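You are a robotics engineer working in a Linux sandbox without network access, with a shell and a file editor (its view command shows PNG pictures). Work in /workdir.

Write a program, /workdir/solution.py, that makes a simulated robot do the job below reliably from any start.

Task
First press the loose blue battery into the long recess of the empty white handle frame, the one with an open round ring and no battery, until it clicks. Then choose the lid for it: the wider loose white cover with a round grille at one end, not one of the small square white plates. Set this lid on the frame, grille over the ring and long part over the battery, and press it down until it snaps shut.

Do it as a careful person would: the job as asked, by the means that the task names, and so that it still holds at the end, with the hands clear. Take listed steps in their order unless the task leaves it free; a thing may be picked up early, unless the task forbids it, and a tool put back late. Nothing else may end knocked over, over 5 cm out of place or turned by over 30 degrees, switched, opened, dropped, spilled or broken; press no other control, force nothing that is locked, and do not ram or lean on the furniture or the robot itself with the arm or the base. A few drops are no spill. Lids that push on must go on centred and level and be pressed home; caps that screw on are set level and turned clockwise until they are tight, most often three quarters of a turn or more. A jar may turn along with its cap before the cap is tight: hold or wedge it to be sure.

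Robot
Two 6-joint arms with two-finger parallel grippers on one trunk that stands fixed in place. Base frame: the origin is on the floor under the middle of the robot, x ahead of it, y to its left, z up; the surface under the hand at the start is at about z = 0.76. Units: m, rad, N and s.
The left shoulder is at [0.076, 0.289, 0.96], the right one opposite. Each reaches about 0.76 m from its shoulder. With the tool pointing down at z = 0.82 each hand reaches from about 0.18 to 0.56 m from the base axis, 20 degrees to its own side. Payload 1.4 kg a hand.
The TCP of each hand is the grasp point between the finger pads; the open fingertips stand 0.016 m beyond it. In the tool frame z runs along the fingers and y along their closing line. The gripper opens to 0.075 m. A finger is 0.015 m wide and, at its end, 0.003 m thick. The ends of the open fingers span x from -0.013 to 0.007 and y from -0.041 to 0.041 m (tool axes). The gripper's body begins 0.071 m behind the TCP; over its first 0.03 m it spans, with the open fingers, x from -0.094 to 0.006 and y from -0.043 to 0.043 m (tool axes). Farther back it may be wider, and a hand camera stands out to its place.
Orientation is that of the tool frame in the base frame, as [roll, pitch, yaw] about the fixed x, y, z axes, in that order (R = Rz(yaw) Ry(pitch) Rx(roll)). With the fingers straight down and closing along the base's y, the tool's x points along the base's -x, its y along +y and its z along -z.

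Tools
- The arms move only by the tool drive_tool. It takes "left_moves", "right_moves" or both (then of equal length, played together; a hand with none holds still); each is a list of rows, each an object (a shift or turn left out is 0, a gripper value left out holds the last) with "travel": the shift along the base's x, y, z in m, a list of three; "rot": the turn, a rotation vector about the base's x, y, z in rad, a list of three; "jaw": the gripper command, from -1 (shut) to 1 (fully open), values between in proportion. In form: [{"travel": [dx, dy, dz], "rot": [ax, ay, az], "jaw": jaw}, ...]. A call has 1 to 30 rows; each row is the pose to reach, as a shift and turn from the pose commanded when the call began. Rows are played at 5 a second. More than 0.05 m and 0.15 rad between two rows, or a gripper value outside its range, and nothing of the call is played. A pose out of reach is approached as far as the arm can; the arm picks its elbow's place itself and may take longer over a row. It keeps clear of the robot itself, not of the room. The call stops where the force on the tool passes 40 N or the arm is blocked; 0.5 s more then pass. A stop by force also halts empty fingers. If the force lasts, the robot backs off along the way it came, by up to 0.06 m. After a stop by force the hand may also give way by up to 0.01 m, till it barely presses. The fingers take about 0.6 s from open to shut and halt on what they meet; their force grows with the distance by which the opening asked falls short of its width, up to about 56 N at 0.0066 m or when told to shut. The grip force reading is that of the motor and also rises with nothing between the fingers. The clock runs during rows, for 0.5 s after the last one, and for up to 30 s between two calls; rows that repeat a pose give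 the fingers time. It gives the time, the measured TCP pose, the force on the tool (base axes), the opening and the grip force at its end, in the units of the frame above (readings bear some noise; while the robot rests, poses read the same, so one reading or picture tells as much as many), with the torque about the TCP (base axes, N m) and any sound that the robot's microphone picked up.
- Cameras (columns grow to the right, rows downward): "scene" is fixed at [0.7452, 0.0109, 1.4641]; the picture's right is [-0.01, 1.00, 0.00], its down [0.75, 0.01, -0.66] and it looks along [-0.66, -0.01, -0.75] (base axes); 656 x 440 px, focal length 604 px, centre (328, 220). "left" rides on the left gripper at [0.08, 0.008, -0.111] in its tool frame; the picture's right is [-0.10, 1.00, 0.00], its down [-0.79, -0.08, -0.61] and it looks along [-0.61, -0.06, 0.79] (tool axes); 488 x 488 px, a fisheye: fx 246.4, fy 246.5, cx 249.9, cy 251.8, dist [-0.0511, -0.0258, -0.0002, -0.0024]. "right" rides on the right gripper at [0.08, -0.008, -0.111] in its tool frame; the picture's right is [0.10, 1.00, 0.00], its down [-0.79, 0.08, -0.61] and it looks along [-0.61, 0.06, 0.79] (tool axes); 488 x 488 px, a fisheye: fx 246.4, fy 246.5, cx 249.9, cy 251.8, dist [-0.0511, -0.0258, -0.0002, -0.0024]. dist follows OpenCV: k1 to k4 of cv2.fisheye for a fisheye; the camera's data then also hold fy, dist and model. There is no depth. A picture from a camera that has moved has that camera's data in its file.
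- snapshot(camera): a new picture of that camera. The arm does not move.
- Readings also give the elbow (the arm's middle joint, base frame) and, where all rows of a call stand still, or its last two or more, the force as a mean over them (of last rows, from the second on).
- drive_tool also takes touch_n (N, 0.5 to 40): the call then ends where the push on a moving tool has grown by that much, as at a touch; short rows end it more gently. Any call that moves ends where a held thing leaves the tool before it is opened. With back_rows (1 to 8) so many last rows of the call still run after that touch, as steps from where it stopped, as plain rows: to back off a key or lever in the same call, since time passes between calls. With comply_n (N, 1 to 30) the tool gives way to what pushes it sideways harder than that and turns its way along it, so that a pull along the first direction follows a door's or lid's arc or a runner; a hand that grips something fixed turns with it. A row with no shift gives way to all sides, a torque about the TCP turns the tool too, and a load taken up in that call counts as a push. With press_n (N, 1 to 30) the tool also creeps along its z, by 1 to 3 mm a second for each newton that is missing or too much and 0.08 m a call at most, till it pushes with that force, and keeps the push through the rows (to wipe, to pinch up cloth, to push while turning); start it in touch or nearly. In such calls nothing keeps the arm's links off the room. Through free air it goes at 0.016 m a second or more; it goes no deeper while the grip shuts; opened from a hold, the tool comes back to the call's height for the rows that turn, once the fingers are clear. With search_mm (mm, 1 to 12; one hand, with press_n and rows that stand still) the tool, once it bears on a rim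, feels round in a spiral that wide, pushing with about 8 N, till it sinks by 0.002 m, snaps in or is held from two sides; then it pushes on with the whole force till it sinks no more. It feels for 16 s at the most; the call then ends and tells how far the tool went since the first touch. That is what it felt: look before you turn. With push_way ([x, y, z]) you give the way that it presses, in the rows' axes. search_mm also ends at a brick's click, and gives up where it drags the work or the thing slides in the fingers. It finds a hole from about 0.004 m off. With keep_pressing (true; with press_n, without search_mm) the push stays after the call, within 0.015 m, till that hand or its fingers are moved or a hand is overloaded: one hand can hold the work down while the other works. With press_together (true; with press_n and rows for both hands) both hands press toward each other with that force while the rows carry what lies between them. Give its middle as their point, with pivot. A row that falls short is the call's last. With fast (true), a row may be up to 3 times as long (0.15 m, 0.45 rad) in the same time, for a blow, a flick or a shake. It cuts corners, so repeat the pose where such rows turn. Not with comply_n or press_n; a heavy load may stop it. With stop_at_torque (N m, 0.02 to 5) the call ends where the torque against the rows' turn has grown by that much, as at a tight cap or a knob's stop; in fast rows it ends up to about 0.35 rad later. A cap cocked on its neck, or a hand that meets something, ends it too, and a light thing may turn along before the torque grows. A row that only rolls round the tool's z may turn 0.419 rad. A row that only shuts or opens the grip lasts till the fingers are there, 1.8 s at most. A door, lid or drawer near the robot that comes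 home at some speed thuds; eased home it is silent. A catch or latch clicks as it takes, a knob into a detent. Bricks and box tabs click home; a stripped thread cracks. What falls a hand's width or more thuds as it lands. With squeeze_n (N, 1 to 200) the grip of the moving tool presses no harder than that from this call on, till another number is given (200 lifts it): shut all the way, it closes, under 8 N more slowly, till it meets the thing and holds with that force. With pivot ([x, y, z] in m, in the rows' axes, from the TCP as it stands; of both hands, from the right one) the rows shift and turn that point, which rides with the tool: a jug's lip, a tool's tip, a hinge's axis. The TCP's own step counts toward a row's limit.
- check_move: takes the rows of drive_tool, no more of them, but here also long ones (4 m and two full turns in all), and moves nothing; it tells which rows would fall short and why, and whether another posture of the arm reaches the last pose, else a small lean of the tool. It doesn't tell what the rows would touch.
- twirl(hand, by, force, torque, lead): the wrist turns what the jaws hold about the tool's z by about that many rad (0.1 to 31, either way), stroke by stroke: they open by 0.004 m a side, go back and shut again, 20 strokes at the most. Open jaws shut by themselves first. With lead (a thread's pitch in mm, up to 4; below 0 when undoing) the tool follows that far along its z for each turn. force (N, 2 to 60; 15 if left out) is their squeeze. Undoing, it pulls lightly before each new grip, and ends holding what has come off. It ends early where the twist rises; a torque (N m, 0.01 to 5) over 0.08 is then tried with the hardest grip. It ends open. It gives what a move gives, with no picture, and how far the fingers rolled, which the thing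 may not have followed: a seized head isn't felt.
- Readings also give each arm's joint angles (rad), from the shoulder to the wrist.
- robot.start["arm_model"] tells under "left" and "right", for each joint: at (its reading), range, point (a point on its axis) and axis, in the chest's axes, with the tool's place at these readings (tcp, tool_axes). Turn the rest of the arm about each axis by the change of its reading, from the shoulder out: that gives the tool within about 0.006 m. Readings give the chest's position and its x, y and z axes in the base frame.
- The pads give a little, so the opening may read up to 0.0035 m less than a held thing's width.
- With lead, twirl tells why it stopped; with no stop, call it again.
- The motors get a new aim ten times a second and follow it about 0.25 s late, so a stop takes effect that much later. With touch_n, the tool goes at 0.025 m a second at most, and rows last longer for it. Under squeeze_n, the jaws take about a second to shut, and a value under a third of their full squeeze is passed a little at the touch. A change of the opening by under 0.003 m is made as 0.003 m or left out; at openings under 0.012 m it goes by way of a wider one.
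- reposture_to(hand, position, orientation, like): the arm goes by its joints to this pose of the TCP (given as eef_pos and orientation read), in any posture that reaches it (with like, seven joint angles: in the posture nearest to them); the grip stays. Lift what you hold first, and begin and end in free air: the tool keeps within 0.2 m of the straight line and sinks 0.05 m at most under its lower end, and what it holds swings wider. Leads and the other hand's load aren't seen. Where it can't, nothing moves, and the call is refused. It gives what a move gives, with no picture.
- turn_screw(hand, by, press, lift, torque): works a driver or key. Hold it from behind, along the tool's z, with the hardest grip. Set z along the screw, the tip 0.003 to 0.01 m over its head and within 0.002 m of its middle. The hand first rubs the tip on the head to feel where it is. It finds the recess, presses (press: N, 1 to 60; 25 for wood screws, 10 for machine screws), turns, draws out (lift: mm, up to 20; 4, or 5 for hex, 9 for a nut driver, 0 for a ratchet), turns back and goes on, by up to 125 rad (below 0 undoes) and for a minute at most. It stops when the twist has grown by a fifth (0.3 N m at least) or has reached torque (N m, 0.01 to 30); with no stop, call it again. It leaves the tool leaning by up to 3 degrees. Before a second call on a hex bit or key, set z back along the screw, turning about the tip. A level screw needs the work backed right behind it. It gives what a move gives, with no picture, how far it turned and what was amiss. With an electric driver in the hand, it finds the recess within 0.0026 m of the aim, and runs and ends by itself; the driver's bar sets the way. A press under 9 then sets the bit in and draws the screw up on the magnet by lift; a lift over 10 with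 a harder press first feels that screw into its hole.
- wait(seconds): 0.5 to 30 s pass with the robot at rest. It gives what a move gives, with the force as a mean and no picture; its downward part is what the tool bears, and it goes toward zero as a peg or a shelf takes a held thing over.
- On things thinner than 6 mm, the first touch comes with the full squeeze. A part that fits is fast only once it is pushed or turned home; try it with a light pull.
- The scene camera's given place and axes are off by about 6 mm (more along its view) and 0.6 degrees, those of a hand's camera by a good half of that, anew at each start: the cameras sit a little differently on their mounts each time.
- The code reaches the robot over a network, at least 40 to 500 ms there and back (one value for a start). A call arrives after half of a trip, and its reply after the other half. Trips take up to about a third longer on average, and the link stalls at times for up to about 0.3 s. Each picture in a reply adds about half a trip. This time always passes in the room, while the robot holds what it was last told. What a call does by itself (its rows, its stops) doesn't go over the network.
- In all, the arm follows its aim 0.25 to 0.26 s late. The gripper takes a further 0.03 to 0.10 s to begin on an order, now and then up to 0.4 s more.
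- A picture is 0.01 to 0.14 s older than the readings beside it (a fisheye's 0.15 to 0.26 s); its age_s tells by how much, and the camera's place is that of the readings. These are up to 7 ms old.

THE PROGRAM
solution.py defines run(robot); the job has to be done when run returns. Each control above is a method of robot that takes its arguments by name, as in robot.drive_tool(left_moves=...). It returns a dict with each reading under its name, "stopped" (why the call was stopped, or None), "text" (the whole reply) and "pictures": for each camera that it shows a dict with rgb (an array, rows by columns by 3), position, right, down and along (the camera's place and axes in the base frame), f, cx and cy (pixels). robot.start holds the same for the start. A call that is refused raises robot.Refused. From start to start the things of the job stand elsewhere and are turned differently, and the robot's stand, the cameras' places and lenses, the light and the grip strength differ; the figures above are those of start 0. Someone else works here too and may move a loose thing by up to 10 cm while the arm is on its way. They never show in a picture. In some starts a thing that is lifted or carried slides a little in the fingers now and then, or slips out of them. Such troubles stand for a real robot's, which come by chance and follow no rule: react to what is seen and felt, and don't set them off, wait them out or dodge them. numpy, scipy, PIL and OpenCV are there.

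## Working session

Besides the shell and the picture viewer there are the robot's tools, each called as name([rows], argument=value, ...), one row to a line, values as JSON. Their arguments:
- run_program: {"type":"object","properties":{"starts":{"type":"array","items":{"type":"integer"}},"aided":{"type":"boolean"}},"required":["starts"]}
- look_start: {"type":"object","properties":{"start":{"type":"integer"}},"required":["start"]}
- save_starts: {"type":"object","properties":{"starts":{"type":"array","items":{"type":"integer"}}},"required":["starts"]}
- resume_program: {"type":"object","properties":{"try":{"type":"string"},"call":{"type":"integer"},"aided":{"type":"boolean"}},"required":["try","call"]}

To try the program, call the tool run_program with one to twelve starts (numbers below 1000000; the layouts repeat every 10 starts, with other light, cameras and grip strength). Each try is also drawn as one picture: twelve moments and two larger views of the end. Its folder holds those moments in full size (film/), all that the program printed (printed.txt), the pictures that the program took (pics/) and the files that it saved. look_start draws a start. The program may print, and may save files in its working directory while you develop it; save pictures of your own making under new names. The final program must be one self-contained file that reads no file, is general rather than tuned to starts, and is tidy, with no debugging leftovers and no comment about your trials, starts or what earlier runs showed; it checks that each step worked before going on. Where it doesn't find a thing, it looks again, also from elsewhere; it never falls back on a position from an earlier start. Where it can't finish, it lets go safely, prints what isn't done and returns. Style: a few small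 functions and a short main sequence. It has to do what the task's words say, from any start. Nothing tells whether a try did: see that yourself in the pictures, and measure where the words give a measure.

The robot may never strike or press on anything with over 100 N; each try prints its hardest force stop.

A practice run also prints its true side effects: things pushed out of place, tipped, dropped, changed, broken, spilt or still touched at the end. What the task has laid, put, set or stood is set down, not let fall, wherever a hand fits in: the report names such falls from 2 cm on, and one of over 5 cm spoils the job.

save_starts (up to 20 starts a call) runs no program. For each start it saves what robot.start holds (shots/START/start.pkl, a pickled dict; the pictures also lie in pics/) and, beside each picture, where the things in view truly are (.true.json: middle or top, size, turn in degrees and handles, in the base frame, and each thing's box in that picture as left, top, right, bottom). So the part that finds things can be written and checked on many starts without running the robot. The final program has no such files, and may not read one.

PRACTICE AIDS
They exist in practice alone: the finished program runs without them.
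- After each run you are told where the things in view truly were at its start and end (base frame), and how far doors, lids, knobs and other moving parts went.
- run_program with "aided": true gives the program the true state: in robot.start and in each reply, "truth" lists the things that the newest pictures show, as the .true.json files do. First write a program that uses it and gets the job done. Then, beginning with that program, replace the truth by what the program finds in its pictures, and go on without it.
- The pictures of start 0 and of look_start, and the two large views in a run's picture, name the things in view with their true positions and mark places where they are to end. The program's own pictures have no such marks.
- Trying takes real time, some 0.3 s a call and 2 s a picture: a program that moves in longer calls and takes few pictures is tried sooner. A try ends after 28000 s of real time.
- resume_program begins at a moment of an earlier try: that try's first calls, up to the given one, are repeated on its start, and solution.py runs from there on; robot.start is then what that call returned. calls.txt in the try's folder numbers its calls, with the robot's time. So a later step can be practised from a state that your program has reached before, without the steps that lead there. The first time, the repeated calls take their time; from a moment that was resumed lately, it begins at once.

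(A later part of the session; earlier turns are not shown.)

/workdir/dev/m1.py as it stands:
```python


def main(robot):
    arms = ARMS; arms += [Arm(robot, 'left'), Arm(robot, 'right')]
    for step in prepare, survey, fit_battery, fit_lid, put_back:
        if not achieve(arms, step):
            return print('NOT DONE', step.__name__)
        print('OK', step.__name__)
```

```bash
cd /workdir; ls; wc -l dev/c*.py dev/m1.py; cat dev/c4_steps.py
```

```text
__pycache__
dev
pics
runs
shots
solution.py
start0
  177 dev/c1_geom.py
  163 dev/c2_parts.py
  199 dev/c3_arm.py
  447 dev/c4_steps.py
    6 dev/crop.py
    8 dev/m1.py
 1000 total


# ---------------------------------------------------------------- finding the parts

def level(part, T):
    """The pose of a part that lies on the table where T has it."""
    flat = part.lying(0, 0, heading(T))
    return shift(*(apply(T, part.shape.middle) - apply(flat, part.shape.middle))[:2]) @ flat


def sight(arm, part, view=None, unsure=None):
    """Find a part on the table with a hand's camera, and correct the arm's readings so that it lies flat there."""
    view = view or arm.look()
    unsure = unsure if unsure is not None else doubt(15, 15, 0.5, 0.5) if part.blue else doubt(15, 15, 2, 2)
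    seen, share = (None, 0) if part.at is None else track(view, part, part.at, unsure)
    other, other_share = detect(view, part) if share < 0.8 else (None, 0)
    if other_share > share + 0.1:
        seen = other
        if part.blue:   # either end may count as its head
            flip = part.at is not None and other[:3, 0] @ part.at[:3, 0] < 0
            seen = fit(view, part, level(part, other @ spin(z=np.pi * flip)), unsure)[0]
    elif share < min(part.least[0] - 0.05, 0.55):
        raise Trouble(f"the {part.name} isn't seen")
    print('     see', part.name, shares(), 'fix', fmt(gap(level(part, seen), seen)), '' if part.at is None else 'moved %s %.1f' % ((gap(part.at, level(part, seen))[:2] * 1000).round(1), gap(part.at, level(part, seen))[5] / DEG))  # DEV
    arm.correct(level(part, seen) @ inv(seen) @ view.T @ inv(arm.mount))
    part.at = level(part, seen)


def park(arm):
    """Take a hand up and out to its own side."""
    place = shift(0.27, 0.36 * arm.out, TABLE + 0.19) @ DOWN
    if norm(gap(arm.pose(), place)[:3]) > 0.04:
        up = shift(z=max(TABLE + 0.11 - arm.pose()[2, 3], 0)) @ arm.pose()
        arm.go(*[up] * int(arm.room(up) > 0), place, pace=40 * MM)


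def peer(arm, part, x, y):
    """Whether a part is seen with the hand high above a spot on the table."""
    with suppress(Trouble):
        arm.go(shift(x, y, TABLE + 0.13) @ spin(y=-10 * DEG) @ DOWN, pace=40 * MM)
        sight(arm, part)
        return True
    return False


def scout(arms, part):
    """Look for a part with each hand's camera from several places."""
    for (x, y), arm in product(((0.3, 0.25), (0.3, 0.06), (0.42, 0.24), (0.42, 0.06), (0.3, 0.38)), arms):
        seen = peer(arm, part, x, y * arm.out)
        park(arm)
        if seen:
            return
    raise Trouble(f"the {part.name} wasn't found")


def overview(arms):
    for arm in arms:
        park(arm)
    return View(arms[0].call("snapshot", camera="scene")["pictures"]["scene"])


def find(arms, *parts):
    """Find parts anywhere: with the fixed camera, else with the hands'."""
    view = overview(arms)
    for part in parts:
        seen, part.at = detect(view, part)[0], None
        if seen is None:
            scout(arms, part)
        else:   # from so far off, its direction is surer than its distance
            place, rest = apply(seen, part.shape.middle), apply(level(part, seen), part.shape.middle)
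            ray = place - view.T[:3, 3]
            part.at = level(part, shift(*ray * (rest - place)[2] / ray[2]) @ seen)
        print('   find', part.name, detect.log[-3:], part.at[:2, 3].round(3)); detect.log.clear()  # DEV


def watch(arm, unsure=None):
    """See how the load sits in the hand and where the frame lies. Returns the load's pose on the frame."""
    view, part, guess = arm.look(), arm.load, arm.pose() @ arm.held
    apart = view if part.blue else view.without(FRAME.shape, FRAME.at, 7)
    T, share = track(apart, part, guess, doubt(8, 8, 6, 6))
    if not part.blue:   # little of the lid shows: unless it has clearly slid, take it that it has only rolled on the pads
        rolled = [track(apart, part, arm.pose() @ held, doubt(0.7, 0.7, 0.2, 0.2, roll=5)) for held in (arm.held, arm.taken)]
        T, share = best(rolled + [(T, share - 0.2)])
    if share < 0.5:
        raise Trouble(f"the {part.name} isn't seen in the hand")
    arm.held = inv(arm.pose()) @ T
    sight(arm, FRAME, view.without(part.shape, T, 2), unsure)
    print('     rel', fmt(gap(np.eye(4), inv(FRAME.at) @ arm.pose() @ arm.held)), 'hand', fmt(gap(DOWN, inv(arm.held))))  # DEV
    return inv(FRAME.at) @ arm.pose() @ arm.held


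# ---------------------------------------------------------------- picking up and putting down

Hold = namedtuple("Hold", "pose wide width force cost")


def hold(x, z, yaw, wide, width, force, lean=0, aside=0, cost=0):
    """A hand's pose on a part, its opening before and in the grip, and how poor a choice it is (mm, degrees, N)."""
    T = shift(x * MM, 0, z * MM) @ spin(z=yaw * DEG) @ spin(y=-lean * DEG) @ DOWN @ shift(aside * MM, 0, -12.5 * MM)
    return Hold(T, wide * MM, width * MM, force, (cost + 0.4 * abs(lean)) * DEG)


BY_SIDES = [hold(-75, 7.5, yaw, 60, 35, 25, lean) for yaw in (0, 180) for lean in (0, 12)]
HOLDS = {
    BATTERY: [hold(0, 0, 180, 40, 17, 200, lean) for lean in (0, 8, 16, -8)],
    LID: [hold(0, 22.5, yaw, 75, 59, 20, lean, cost=0.3 * abs(abs(yaw) - 90))
          for yaw in (90, -90, 135, -135, 45, -45) for lean in (0, 8, 16)],
    FRAME: BY_SIDES + [hold(-38, 11.5, yaw, 52, 33, 20, -20, aside=2) for yaw in (90, -90)],
    LAID: [hold(0, 22.5, yaw, 75, 59, 25) for yaw in range(0, 360, 30)],
    FAN: BY_SIDES + [hold(0, 36, yaw, 75, 59, 25, cost=10) for yaw in range(0, 360, 30)]}
BY_TAIL = [hold(-112, 7, 180, 60, 35, 200, lean) for lean in (0, 8, 16)]


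def plan(arms, holds, *routes, in_order=False):
    """The arm, hold and route with most room in the joints for moving a part."""
    options = []
    for (rank, route), arm, grip in product(enumerate(routes), arms, holds):
        poses = [T @ grip.pose for T in (shift(z=0.065) @ route[0], *route, shift(z=0.04) @ route[-1])]
        room = min(map(arm.room, poses))
        if room > 7 * DEG:
            cost = rank * in_order + grip.cost + 20 * DEG * arm.misses[grip.pose.tobytes()] - room
            options.append((cost, arm, grip, route, poses))
    for cost, arm, grip, route, poses in sorted(options, key=lambda option: option[0]):
        if arm.can([shift(z=-8 * MM) @ T for T in poses]):
            print('   plan', arm.side, 'cost %.0f' % (cost / DEG), fmt(gap(DOWN, grip.pose)))  # DEV
            return arm, grip, route
    raise Trouble("no hand can make the move")


def pick(arm, part, grip):
    """Come down on a part in stages, following it if it isn't where it was, and grip it."""
    arm.misses[grip.pose.tobytes()] += 1
    arm.open(grip.wide)
    for patience in 1, 1.5, 2, 2.5:
        for height, bound in (0.065, 0.03), (0.028, 0.008), (0.0, 0.004):
            expected = part.at
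            (arm.go if height > 0.05 else arm.steer)(shift(z=height) @ part.at @ grip.pose)
            try:
                sight(arm, part)
            except Trouble:
                if height > 0:   # at the last stage the fingers may hide too much of it
                    raise
            if norm(gap(expected, part.at) * [1, 1, 0, 0, 0, 0.05]) > patience * bound:
                arm.slide([0, 0, 0.065 - height])
                break
        else:
            part.mark_home()
            arm.grip(0, grip.force)
            if abs(arm.opening() - grip.width) > 0.18 * grip.width:
                raise Trouble(f"the fingers didn't close on the {part.name}")
            arm.load, arm.held = part, inv(arm.pose()) @ part.at
            arm.taken = arm.held
            arm.misses[grip.pose.tobytes()] -= 1
            return
    raise Trouble(f"the hand didn't get to the {part.name}")


def carry(arm, *poses, pace=20 * MM):
    """Take the load through these poses."""
    width = arm.opening()
    arm.go(*(T @ inv(arm.held) for T in poses), pace=pace)
    if arm.opening() < 0.6 * width:
        raise Trouble(f"the {arm.load.name} slipped out")


def put(arm, T):
    """Set the load down at a pose on the table, let go and rise."""
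    carry(arm, shift(z=0.012) @ T)
    arm.steer(shift(z=-0.003) @ T @ inv(arm.held))
    release(arm)


def release(arm):
    arm.open()
    arm.go(arm.pose() @ shift(z=-0.05))


def bring(arm, place):
    """Steer the load to a pose on the frame, and see where it has got to."""
    arm.steer(FRAME.at @ place @ inv(arm.held))
    return watch(arm, None if arm.load.blue else doubt(15, 0.4, 0.2, 2))   # the lid hides too much to judge height


def line_up(arm, place):
    for _ in range(3):
        off = gap(place, bring(arm, place))
        if abs(off[0]) < 2.5 * MM and abs(off[1]) < 2 * MM:
            return


# ---------------------------------------------------------------- the work place

def placed(middle, yaw):
    """The frame's pose with its middle at a place on the table."""
    return FRAME.lying(*middle[:2], yaw) @ shift(-FRAME.shape.middle[0])


def middle(T):
    return apply(T, FRAME.shape.middle)[:2]


def near(A, B, distance, angle):
    return norm(middle(A) - middle(B)) < distance and abs(gap(A, B)[5]) < angle * DEG


BENCH = placed((0.35, 0), np.pi)   # ring toward the robot: both hands reach all of the frame here


def free_bench(*parts):
    """The bench, shifted aside as far as these parts are in the way."""
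    others = np.concatenate([apply(part.at, part.shape.quads[:, 0])[:, :2] for part in parts])
    benches = [shift(x, y) @ BENCH for x in (0, -0.03) for y in (0, 0.02, -0.02, 0.04, -0.04)]
    return max(benches, key=lambda T: min(norm(others - middle(T), axis=1).min(), 0.1))


def move(arms, part, goal, bench):
    """Take the frame to a pose on the table. It is turned on the bench, in several goes if need be."""
    for _ in range(4):
        start, yaw = part.at, heading(part.at)
        unturned, half, turned = (placed(middle(bench), yaw + gap(start, goal)[5] * share) for share in (0, 0.5, 1))
        nearer = placed((middle(start) + middle(bench)) / 2, yaw)
        routes = [start, unturned, turned, goal], [start, unturned, half], [start, unturned], [start, nearer]
        arm, grip, route = plan(arms, HOLDS[part], *routes, in_order=True)
        pick(arm, part, grip)
        carry(arm, *(shift(z=0.016) @ T for T in (part.at, *route[1:-1])))
        put(arm, route[-1])
        find(arms, part)
        if near(part.at, goal, 0.03, 15):
            return
    raise Trouble(f"the {part.name} didn't get to its place")


def to_bench(arms, *others):
    if not near(FRAME.at, BENCH, 0.06, 20):
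        bench = free_bench(*others)
        move(arms, FRAME, bench, bench)


# ---------------------------------------------------------------- the battery

def cell(x, z, dip=4.5):
    """A pose of the battery on the frame, in mm, with its end toward the frame's tail dipped."""
    return shift(x * MM, 0, z * MM) @ spin(y=-dip * DEG)


def take(arms, part, place, lift):
    """Pick a part up and bring it to a pose above the frame. Returns the arm that holds it."""
    starts = (part.at, part.at @ spin(z=np.pi))[:1 + part.blue]
    arm, grip, (part.at, _) = plan(arms, HOLDS[part], *([start, FRAME.at @ place] for start in starts))
    if part.blue and norm(apply(inv(FRAME.at), part.at[:3, 3])[:2] * [1, 3] + [0.085, 0]) < 0.04:
        grip = grip._replace(wide=0.022)   # it lies between the frame's walls
    pick(arm, part, grip)
    arm.steer(shift(z=lift) @ arm.pose())
    carry(arm, FRAME.at @ place @ inv(arm.held) @ shift(-0.04) @ arm.held, pace=30 * MM)   # not hiding the frame
    watch(arm)
    return arm


def lay_battery(arm):
    """Lower the battery into the recess tail end first, draw it against the wall there and let go."""
    bring(arm, cell(-82, 33))
    line_up(arm, cell(-82, 28))
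    at = bring(arm, cell(-82, 21))
    for _ in range(3):
        before, x = FRAME.at, at[0, 3]
        at = bring(arm, cell(-90.5, 20))
        dragged = (inv(before) @ FRAME.at)[0, 3] < -1.5 * MM
        if dragged and (at[0, 3] < -86 * MM or abs(at[0, 3] - x) < MM):
            break
    if at[2, 3] > 18.5 * MM:
        bring(arm, cell(at[0, 3] / MM - 1, 17.5, 3))
    for _ in range(4):
        arm.open(0.022)
        if arm.opening() > 0.0213:
            break
        arm.grip(0)   # the fingers are jammed between the frame's walls
        arm.steer(shift(z=0.003) @ arm.pose())
    arm.steer(shift(z=0.02) @ arm.pose())


def press_battery(arm):
    """Press on the battery's middle with the fingertips, harder and harder till it clicks."""
    arm.open(0.010)
    hand = pose((inv(FRAME.at) @ arm.pose())[:3, :3]) @ shift(-0.003, 0, -0.016)
    for height in 33, 27:
        arm.steer(FRAME.at @ cell(-87, height, 0) @ hand)
        sight(arm, FRAME)
    arm.steer(FRAME.at @ cell(-87, 20, 0) @ hand)
    for _ in range(10):
        if not Arm.snapped:
            arm.slide([0, 0, -0.006], pace=4 * MM, rest=2)
    arm.slide([0, 0, -0.008], pace=4 * MM, rest=2)
    arm.go(shift(z=0.04) @ arm.pose())


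def fit_battery(arms):
    find(arms, FRAME, BATTERY, LID)
    FRAME.mark_home()
    to_bench(arms, BATTERY, LID)
    arm = take(arms, BATTERY, cell(-82, 42), 0.03)
    lay_battery(arm)
    press_battery(arm)
    if not Arm.snapped:
        raise Trouble("the battery didn't click")


# ---------------------------------------------------------------- the lid

def over(x, z, dip=18):
    """A pose of the lid on the frame, in mm from its seat, with the grille's end dipped."""
    return shift(x * MM, 0, (SEAM + z) * MM) @ spin(y=dip * DEG)


def lay_lid(arm):
    """Lower the lid, grille first, beyond the ring, draw it back till its rim hooks the ring, level it and let go."""
    bring(arm, over(10, 27))
    line_up(arm, over(10, 21))
    bring(arm, over(10, 13))
    for place in over(10, 6), over(0, 6), over(-7, 5), over(-7, 1, 12), over(-7, -2, 6):
        arm.steer(FRAME.at @ place @ inv(arm.held))
    hooked = (inv(FRAME.at) @ arm.pose() @ arm.held)[0, 3] / MM   # a level lid would be drawn over the ring
    arm.steer(FRAME.at @ over(hooked + 1, -3, 2.5) @ inv(arm.held))
    FAN.at = FRAME.at
    release(arm)
    park(arm)


def pinch_lid(holder, pincher):
    """Lift the covered frame by its tail, lean it toward the other hand, and press the lid home between its fingers."""
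    _, grip, _ = plan([holder], BY_TAIL, [FAN.at, BENCH])
    pincher.open(0.075)
    pick(holder, FAN, grip)
    raised = shift(z=0.042) @ BENCH
    leaning = raised @ shift(z=SEAM * MM) @ spin(x=45 * DEG) @ shift(z=-SEAM * MM)
    carry(holder, shift(z=0.03) @ FAN.at, raised, leaning)
    across = shift(-0.047, 0, SEAM * MM) @ spin(x=-90 * DEG) @ spin(z=np.pi) @ DOWN
    T = holder.pose() @ holder.held @ shift(z=0.007)
    pincher.go(T @ across @ shift(z=-0.1), T @ across @ shift(z=-0.055))
    view = pincher.look()
    seen, share = best(fit(view, part, T @ shift(z=z * MM), doubt(15, 15, 3, 3))
                       for part in map(covered, (0, 3, 6, 9)) for z in range(-27, 28, 9))
    note('fit', view=view, part=FAN, T=seen, share=share)  # DEV
    print('     side', shares(), fmt(gap(shift(-0.047), inv(T) @ seen @ shift(-0.047))))  # DEV
    if share < 0.5:
        FAN.at = shift(y=0.12) @ BENCH   # the frame may have fallen: what is left has to go down beside it
        raise Trouble("the lid isn't seen on the frame")
    pincher.go(seen @ across @ shift(z=-0.04), seen @ across @ shift(z=-0.003), pace=15 * MM)
    pincher.grip(0)
    if not Arm.snapped:   # a lighter hold on the tail leaves the lid freer to sink
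        holder.grip(0, 10)
        holder.grip(0)
    release(pincher)
    park(pincher)
    carry(holder, shift(z=0.03) @ BENCH)
    put(holder, BENCH)


def take_lid_off(arms):
    find(arms, LAID)
    arm, grip, _ = plan(arms, HOLDS[LAID], [LAID.at, LID.home])
    pick(arm, LAID, grip)
    arm.load = LID
    set_aside(arm, back=True)


def fit_lid(arms):
    if LID.home is not None and not detect(overview(arms), FRAME)[1]:
        take_lid_off(arms)
    find(arms, FRAME, LID)
    to_bench(arms, LID)
    lay_lid(take(arms, LID, over(10, 35), 0.036))
    pinch_lid(*arms)
    if not Arm.snapped:
        raise Trouble("the lid didn't snap")


def put_back(arms):
    find(arms, FAN)
    if not near(FAN.at, FRAME.home, 0.03, 15):
        move(arms, FAN, FRAME.home, BENCH)


# ---------------------------------------------------------------- the job

def prepare(arms):
    """Take the hands aside and calibrate their cameras where nothing lies behind the fingertips."""
    for arm in arms:
        park(arm)
        for _ in range(3):
            if arm.calibrate():
                break
            print('     calibration again')  # DEV
            arm.slide([0.02, -0.03 * arm.out, 0])


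def survey(arms):
    """Make both arms agree with the fixed camera on where the frame lies."""
    find(arms, FRAME)
    common = FRAME.at
    for arm in arms:
        FRAME.at, (x, y) = common, middle(common)
        if peer(arm, FRAME, np.clip(x + 0.04, 0.29, 0.4), arm.out * max(arm.out * y, 0)):
            arm.stand = shift(*middle(common) - middle(FRAME.at)) @ arm.stand
        park(arm)
    find(arms, FRAME)
    if not near(FRAME.at, common, 0.01, 5):
        raise Trouble("the frame has been moved")


def set_aside(arm, back):
    """Put the load down, back where it came from or right here."""
    part = arm.load
    place = here = level(part, arm.pose() @ arm.held)
    if back:
        place = part.home if part in (BATTERY, LID) else part.at
        carry(arm, shift(z=0.04) @ here, shift(z=0.04) @ place)
    put(arm, place)


def let_go(arms):
    """Set down whatever is held and take the hands away, the empty one first."""
    for arm in sorted(arms, key=lambda arm: arm.load is not None):
        for back in True, False:
            with suppress(Exception):
                if arm.load and arm.opening() > 0.008:
                    set_aside(arm, back)
        for step in release, park:
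            with suppress(Exception):
                if arm.pose()[2, 3] < TABLE + 0.15:
                    step(arm)
        arm.correct(arm.stand @ arm.read())


def achieve(arms, step):
    """Try a step till it has worked: till it ends well, or its snap has been heard."""
    Arm.snapped = False
    for _ in range(10):
        try:
            step(arms)
            return True
        except Exception as trouble:
            print(f"Trouble: {trouble}.")
            import traceback, sys; traceback.print_exc(file=sys.stdout) if not isinstance(trouble, Trouble) else None  # DEV
            let_go(arms)
            if Arm.snapped:
                return True
    return False
```

```bash
cd /workdir; cat dev/c3_arm.py; cat dev/m1.py; cat dev/mk.sh
```

```text
# ---------------------------------------------------------------- the arms

class Trouble(Exception):
    """A step didn't work."""


class Arm:
    """One arm and its camera. Poses are true ones: the readings, corrected by what the camera has seen."""

    JOINTS = [0, 1, 3, 4, 5, 6]
    PLAY = np.array([0.22, 0.7, 0.3, 0.2, 0.35, 0.35]) * DEG    # how far friction holds each joint back
    TIP = np.array([6, 2, 16]) * MM                             # a fingertip's point, from its inner face
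    snapped = False                                             # whether a snap has been heard

    def __init__(self, robot, side):
        self.robot, self.side, self.reply = robot, side, robot.start
        model, chest = robot.start["arm_model"][side], robot.start["chest position"]
        self.zero, axes, points, self.limits = (np.array(model[k])[self.JOINTS] for k in ("at", "axis", "point", "range"))
        self.axes, self.points = unit(axes), points + chest
        self.tool = pose(Rotation.from_matrix(np.transpose(model["tool_axes"])).as_matrix(), np.add(model["tcp"], chest))
        self.aim = self.read()
        self.out = np.sign(self.points[0, 1])   # the sign of y on this arm's own side
        self.stand, self.tilt, self.offset = np.eye(4), np.eye(3), np.zeros(3)   # corrections to the readings
        self.misses = Counter()        # how often each hold has failed
        self.load = self.held = self.taken = None   # the part in the hand, and its pose there: now and when gripped
        self.wide = self.opening()     # how far the fingers open to let go
        self.mount = inv(self.read()) @ View(robot.start["pictures"][side]).T

    def read(self):
        R = Rotation.from_euler("xyz", self.reply[self.side + "_orientation"]).as_matrix()
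        return pose(R, self.reply[self.side + "_eef_pos"])

    def opening(self):
        return self.reply[self.side + "_grip_width"]

    def azimuth(self, T):
        d = T[:3, 3] - self.points[0]
        return turn((0, 0, np.arctan2(d[1], d[0])))

    def pose(self):
        T = self.read()
        A = self.azimuth(T)
        return self.stand @ pose(A @ self.tilt @ A.T @ T[:3, :3], T[:3, 3] + A @ self.offset)

    def as_read(self, T):
        T = inv(self.stand) @ T
        A = self.azimuth(T)
        for _ in range(2):
            A = self.azimuth(shift(*-A @ self.offset) @ T)
        return pose(A @ self.tilt.T @ A.T @ T[:3, :3], T[:3, 3] - A @ self.offset)

    def correct(self, true):
        """From now on take the present readings to mean this pose."""
        T, true = self.read(), inv(self.stand) @ true
        A = self.azimuth(T)
        if abs(gap(T, true)[2]) > 22 * MM or norm(gap(T, true)[3:]) > 12 * DEG:
            raise Trouble(f"what the {self.side} hand sees doesn't fit its readings")
        self.tilt, self.offset = A.T @ true[:3, :3] @ T[:3, :3].T @ A, A.T @ (true[:3, 3] - T[:3, 3])

    def forward(self, q):
        """The tool's pose at these joint angles, and its Jacobian."""
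        T, lines = np.eye(4), []
        for axis, point, angle in zip(self.axes, self.points, q - self.zero):
            lines.append((T[:3, :3] @ axis, apply(T, point)))
            R = turn(axis * angle)
            T = T @ pose(R, point - R @ point)
        T = T @ self.tool
        return T, np.array([np.r_[np.cross(a, T[:3, 3] - p), a] for a, p in lines]).T

    def solve(self, T, spare=1.5 * DEG):
        """Joint angles for a pose in the readings' terms; None if it is out of reach."""
        q = np.array([0, 0.6, 1.2, 1.2, np.pi / 2, 0])
        q[0] = self.zero[0] + self.axes[0, 2] * heading(self.azimuth(T) @ self.azimuth(self.tool).T)
        q[5] = gap(self.forward(q)[0], T)[3:] @ self.forward(q)[1][3:, 5]
        for _ in range(40):
            now, J = self.forward(q)
            miss = gap(now, T)
            if norm(miss) < 1e-5:
                return q
            step = np.linalg.solve(J.T @ J + 1e-5 * np.eye(6), J.T @ miss)
            q = np.clip(q + step / max(1, 3 * norm(step)), self.limits[:, 0] + spare, self.limits[:, 1] - spare)
        return None

    def joints_near(self, T):
        """Joint angles for a pose, in the readings' terms, at or next to the present one."""
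        q = self.solve(T, -3 * DEG)
        return np.array(self.reply[self.side + "_joint angles"])[self.JOINTS] if q is None else q

    def room(self, T):
        """How far the joints stay from their limits at a pose; below 0 if it is out of reach."""
        q = self.solve(self.as_read(T))
        return -1 if q is None else min(np.min(q - self.limits[:, 0]), np.min(self.limits[:, 1] - q), 25 * DEG)

    def call(self, control, **arguments):
        reply = getattr(self.robot, control)(**arguments)
        Arm.snapped |= "snap" in reply.get("heard", "")
        return reply

    def rows(self, aims, **more):
        return {self.side + "_moves": [{"travel": g[:3].tolist(), "rot": g[3:].tolist(), **more}
                                       for g in (gap(self.aim, T) for T in aims)]}

    def drive(self, aims, jaw={}, **options):
        """Play these aims as rows."""
        self.reply = self.call("drive_tool", **self.rows(aims, **jaw), **options)
        stop = self.reply["stopped"] or ("out of reach" if "out of reach" in self.reply["text"] else None)
        off = gap(aims[-1], self.read())  # DEV
        self.aim = self.read() if stop else aims[-1]
        note('drive', self, rows=len(aims), jaw=jaw, options=options, off=off)  # DEV
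        if stop:   # the aim is left somewhere on the way: set it to where the hand is
            with suppress(self.robot.Refused):
                self.call("reposture_to", hand=self.side, position=self.reply[self.side + "_eef_pos"],
                          orientation=self.reply[self.side + "_orientation"], like=self.reply[self.side + "_joint angles"])
            raise Trouble(f"the {self.side} arm was stopped: {stop}")

    def way(self, stations, pace, swing):
        """Aims that lead through these joint positions, the tool on straight lines between them."""
        q, aims = self.joints_near(self.aim), []
        for goal in stations:
            (A, J), B, change = self.forward(q), self.forward(goal)[0], goal - q
            n = int(max(norm(gap(A, B)[:3]) / pace, 1.2 * abs(change).max() / swing, norm(J[3:] @ change) / swing)) + 1
            aims += [pose(self.forward(q + change * s)[0][:3, :3], A[:3, 3] + (B - A)[:3, 3] * s) for s in np.arange(1, n + 1) / n]
            q = goal
        return aims

    def follow(self, stations, pace, rest):
        aims = self.way(stations, pace, 0.12)
        aims += aims[-1:] * rest
        for i in range(0, len(aims), 22):
            self.drive(aims[i:i + 22])

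    def can(self, poses):
        """Whether the hand gets through these poses without meeting the robot's body."""
        aims = self.way([self.joints_for(T) for T in poses], 1.0, 0.8)
        return "fall short" not in self.robot.check_move(**self.rows(aims[-30:]))["text"]

    def joints_for(self, T):
        q = self.solve(self.as_read(T))
        if q is None:
            raise Trouble(f"the {self.side} hand doesn't reach {T[:3, 3].round(3)}")
        return q

    def go(self, *poses, pace=30 * MM):
        self.follow([self.joints_for(T) for T in poses], pace, rest=1)

    def steer(self, T):
        """Move a short way exactly: each joint is aimed past its goal by what its friction holds it back."""
        now, goal = self.joints_near(self.read()), self.joints_for(T)
        lead = self.PLAY * np.clip((goal - now) / (0.15 * DEG), -1, 1)
        self.follow([now + 0.7 * lead, goal + lead], 5 * MM, rest=2)

    def slide(self, travel, pace=10 * MM, rest=1):
        """Move the aim straight by a vector."""
        n = int(norm(travel) / pace) + 1
        self.drive([shift(*np.multiply(travel, min(i / n, 1))) @ self.aim for i in range(1, n + 1 + rest)])

    def grip(self, width, force=200):
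        self.drive([self.aim] * 4, {"jaw": float(np.clip(width / 0.0375 - 1, -1, 1))}, squeeze_n=force)

    def open(self, width=None):
        self.wide, self.load = width or self.wide, None
        self.grip(self.wide)

    def look(self):
        picture = self.call("snapshot", camera=self.side)["pictures"][self.side]
        view = View(picture)
        view.T = self.pose() @ self.mount
        w = self.opening() / 2 / MM
        for side in (-1, 1):
            corners = np.array([(x, side * (w + y), z) for x, y, z in FINGER]) * MM
            hull = cv2.convexHull(view.project(apply(inv(self.mount), corners)).astype(np.float32))
            view.clear[paint([hull[:, 0]] * np.ones(1), view.clear.shape) > 0] = 0
        note('look', self, picture=picture, view=view)  # DEV
        return view

    def calibrate(self):
        """Find where the camera sits on its mount, from the tips of the open fingers in its picture."""
        view, half = self.look(), self.opening() / 2 + self.TIP[1]
        tips = np.array([(self.TIP[0], side * half, self.TIP[2]) for side in (-1, 1)])
        seen = []
        for u, v in np.round(view.project(apply(inv(self.mount), tips))).astype(int):
            patch = cv2.resize(cv2.GaussianBlur(view.rgb[v - 22:v + 26, u - 22:u + 22, 1], (0, 0), 0.6), None, fx=4, fy=4)
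            dark = (patch < (np.percentile(patch, 4) + np.median(patch)) / 2).astype(np.uint8)
            dark = cv2.morphologyEx(dark, cv2.MORPH_OPEN, cv2.getStructuringElement(cv2.MORPH_ELLIPSE, (11, 11)))
            _, labels, stats, _ = cv2.connectedComponentsWithStats(dark)
            y, x = np.nonzero(labels == 1 + stats[1:, 4].argmax())
            seen.append((u - 22 + (x[y < y.min() + 12].mean() - 1.5) / 4, v - 22 + (y.min() - 1.5) / 4))
        rays = view.rays(np.array(seen)) @ self.mount[:3, :3].T
        ranges = np.linalg.lstsq(np.c_[-rays[0], rays[1]], tips[1] - tips[0], rcond=None)[0]
        places = tips - rays * ranges[:, None]
        if norm(places[0] - places[1]) > 1.2 * MM or norm(places[0] - self.mount[:3, 3]) > 16 * MM:
            return False
        self.mount = pose(self.mount[:3, :3], places.mean(0))
        return True


FINGER = [(7.5, -1, 17), (7.5, 4, 17), (-10, -1, 17), (8, 30, -60), (-50, -1, -60), (8, -1, -60)]


def main(robot):
    arms = ARMS; arms += [Arm(robot, 'left'), Arm(robot, 'right')]
    for step in prepare, survey, fit_battery, fit_lid, put_back:
        if not achieve(arms, step):
            return print('NOT DONE', step.__name__)
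        print('OK', step.__name__)
#!/bin/bash
# mk.sh exp.py [run call]
cd /workdir/dev; cat c1_geom.py c2_parts.py dbg.py hooks.py c3_arm.py c4_steps.py "$1" > ../solution.py
if [ -n "$2" ]; then python3 - "$2" "$3" >> ../solution.py <<'P'
import sys,glob,pickle,base64,zlib
a=sys.argv[1].split(':')
S=pickle.load(open(glob.glob(f'/workdir/runs/{int(a[0]):03d}_'+('start'+a[1] if a[1:] else '*')+'/states.pkl')[0],'rb'))
print('\nRESUME = pickle.loads(zlib.decompress(base64.b64decode(%r)))'%base64.b64encode(zlib.compress(pickle.dumps(S[int(sys.argv[2])]))))
P
fi
python3 -m py_compile ../solution.py
```

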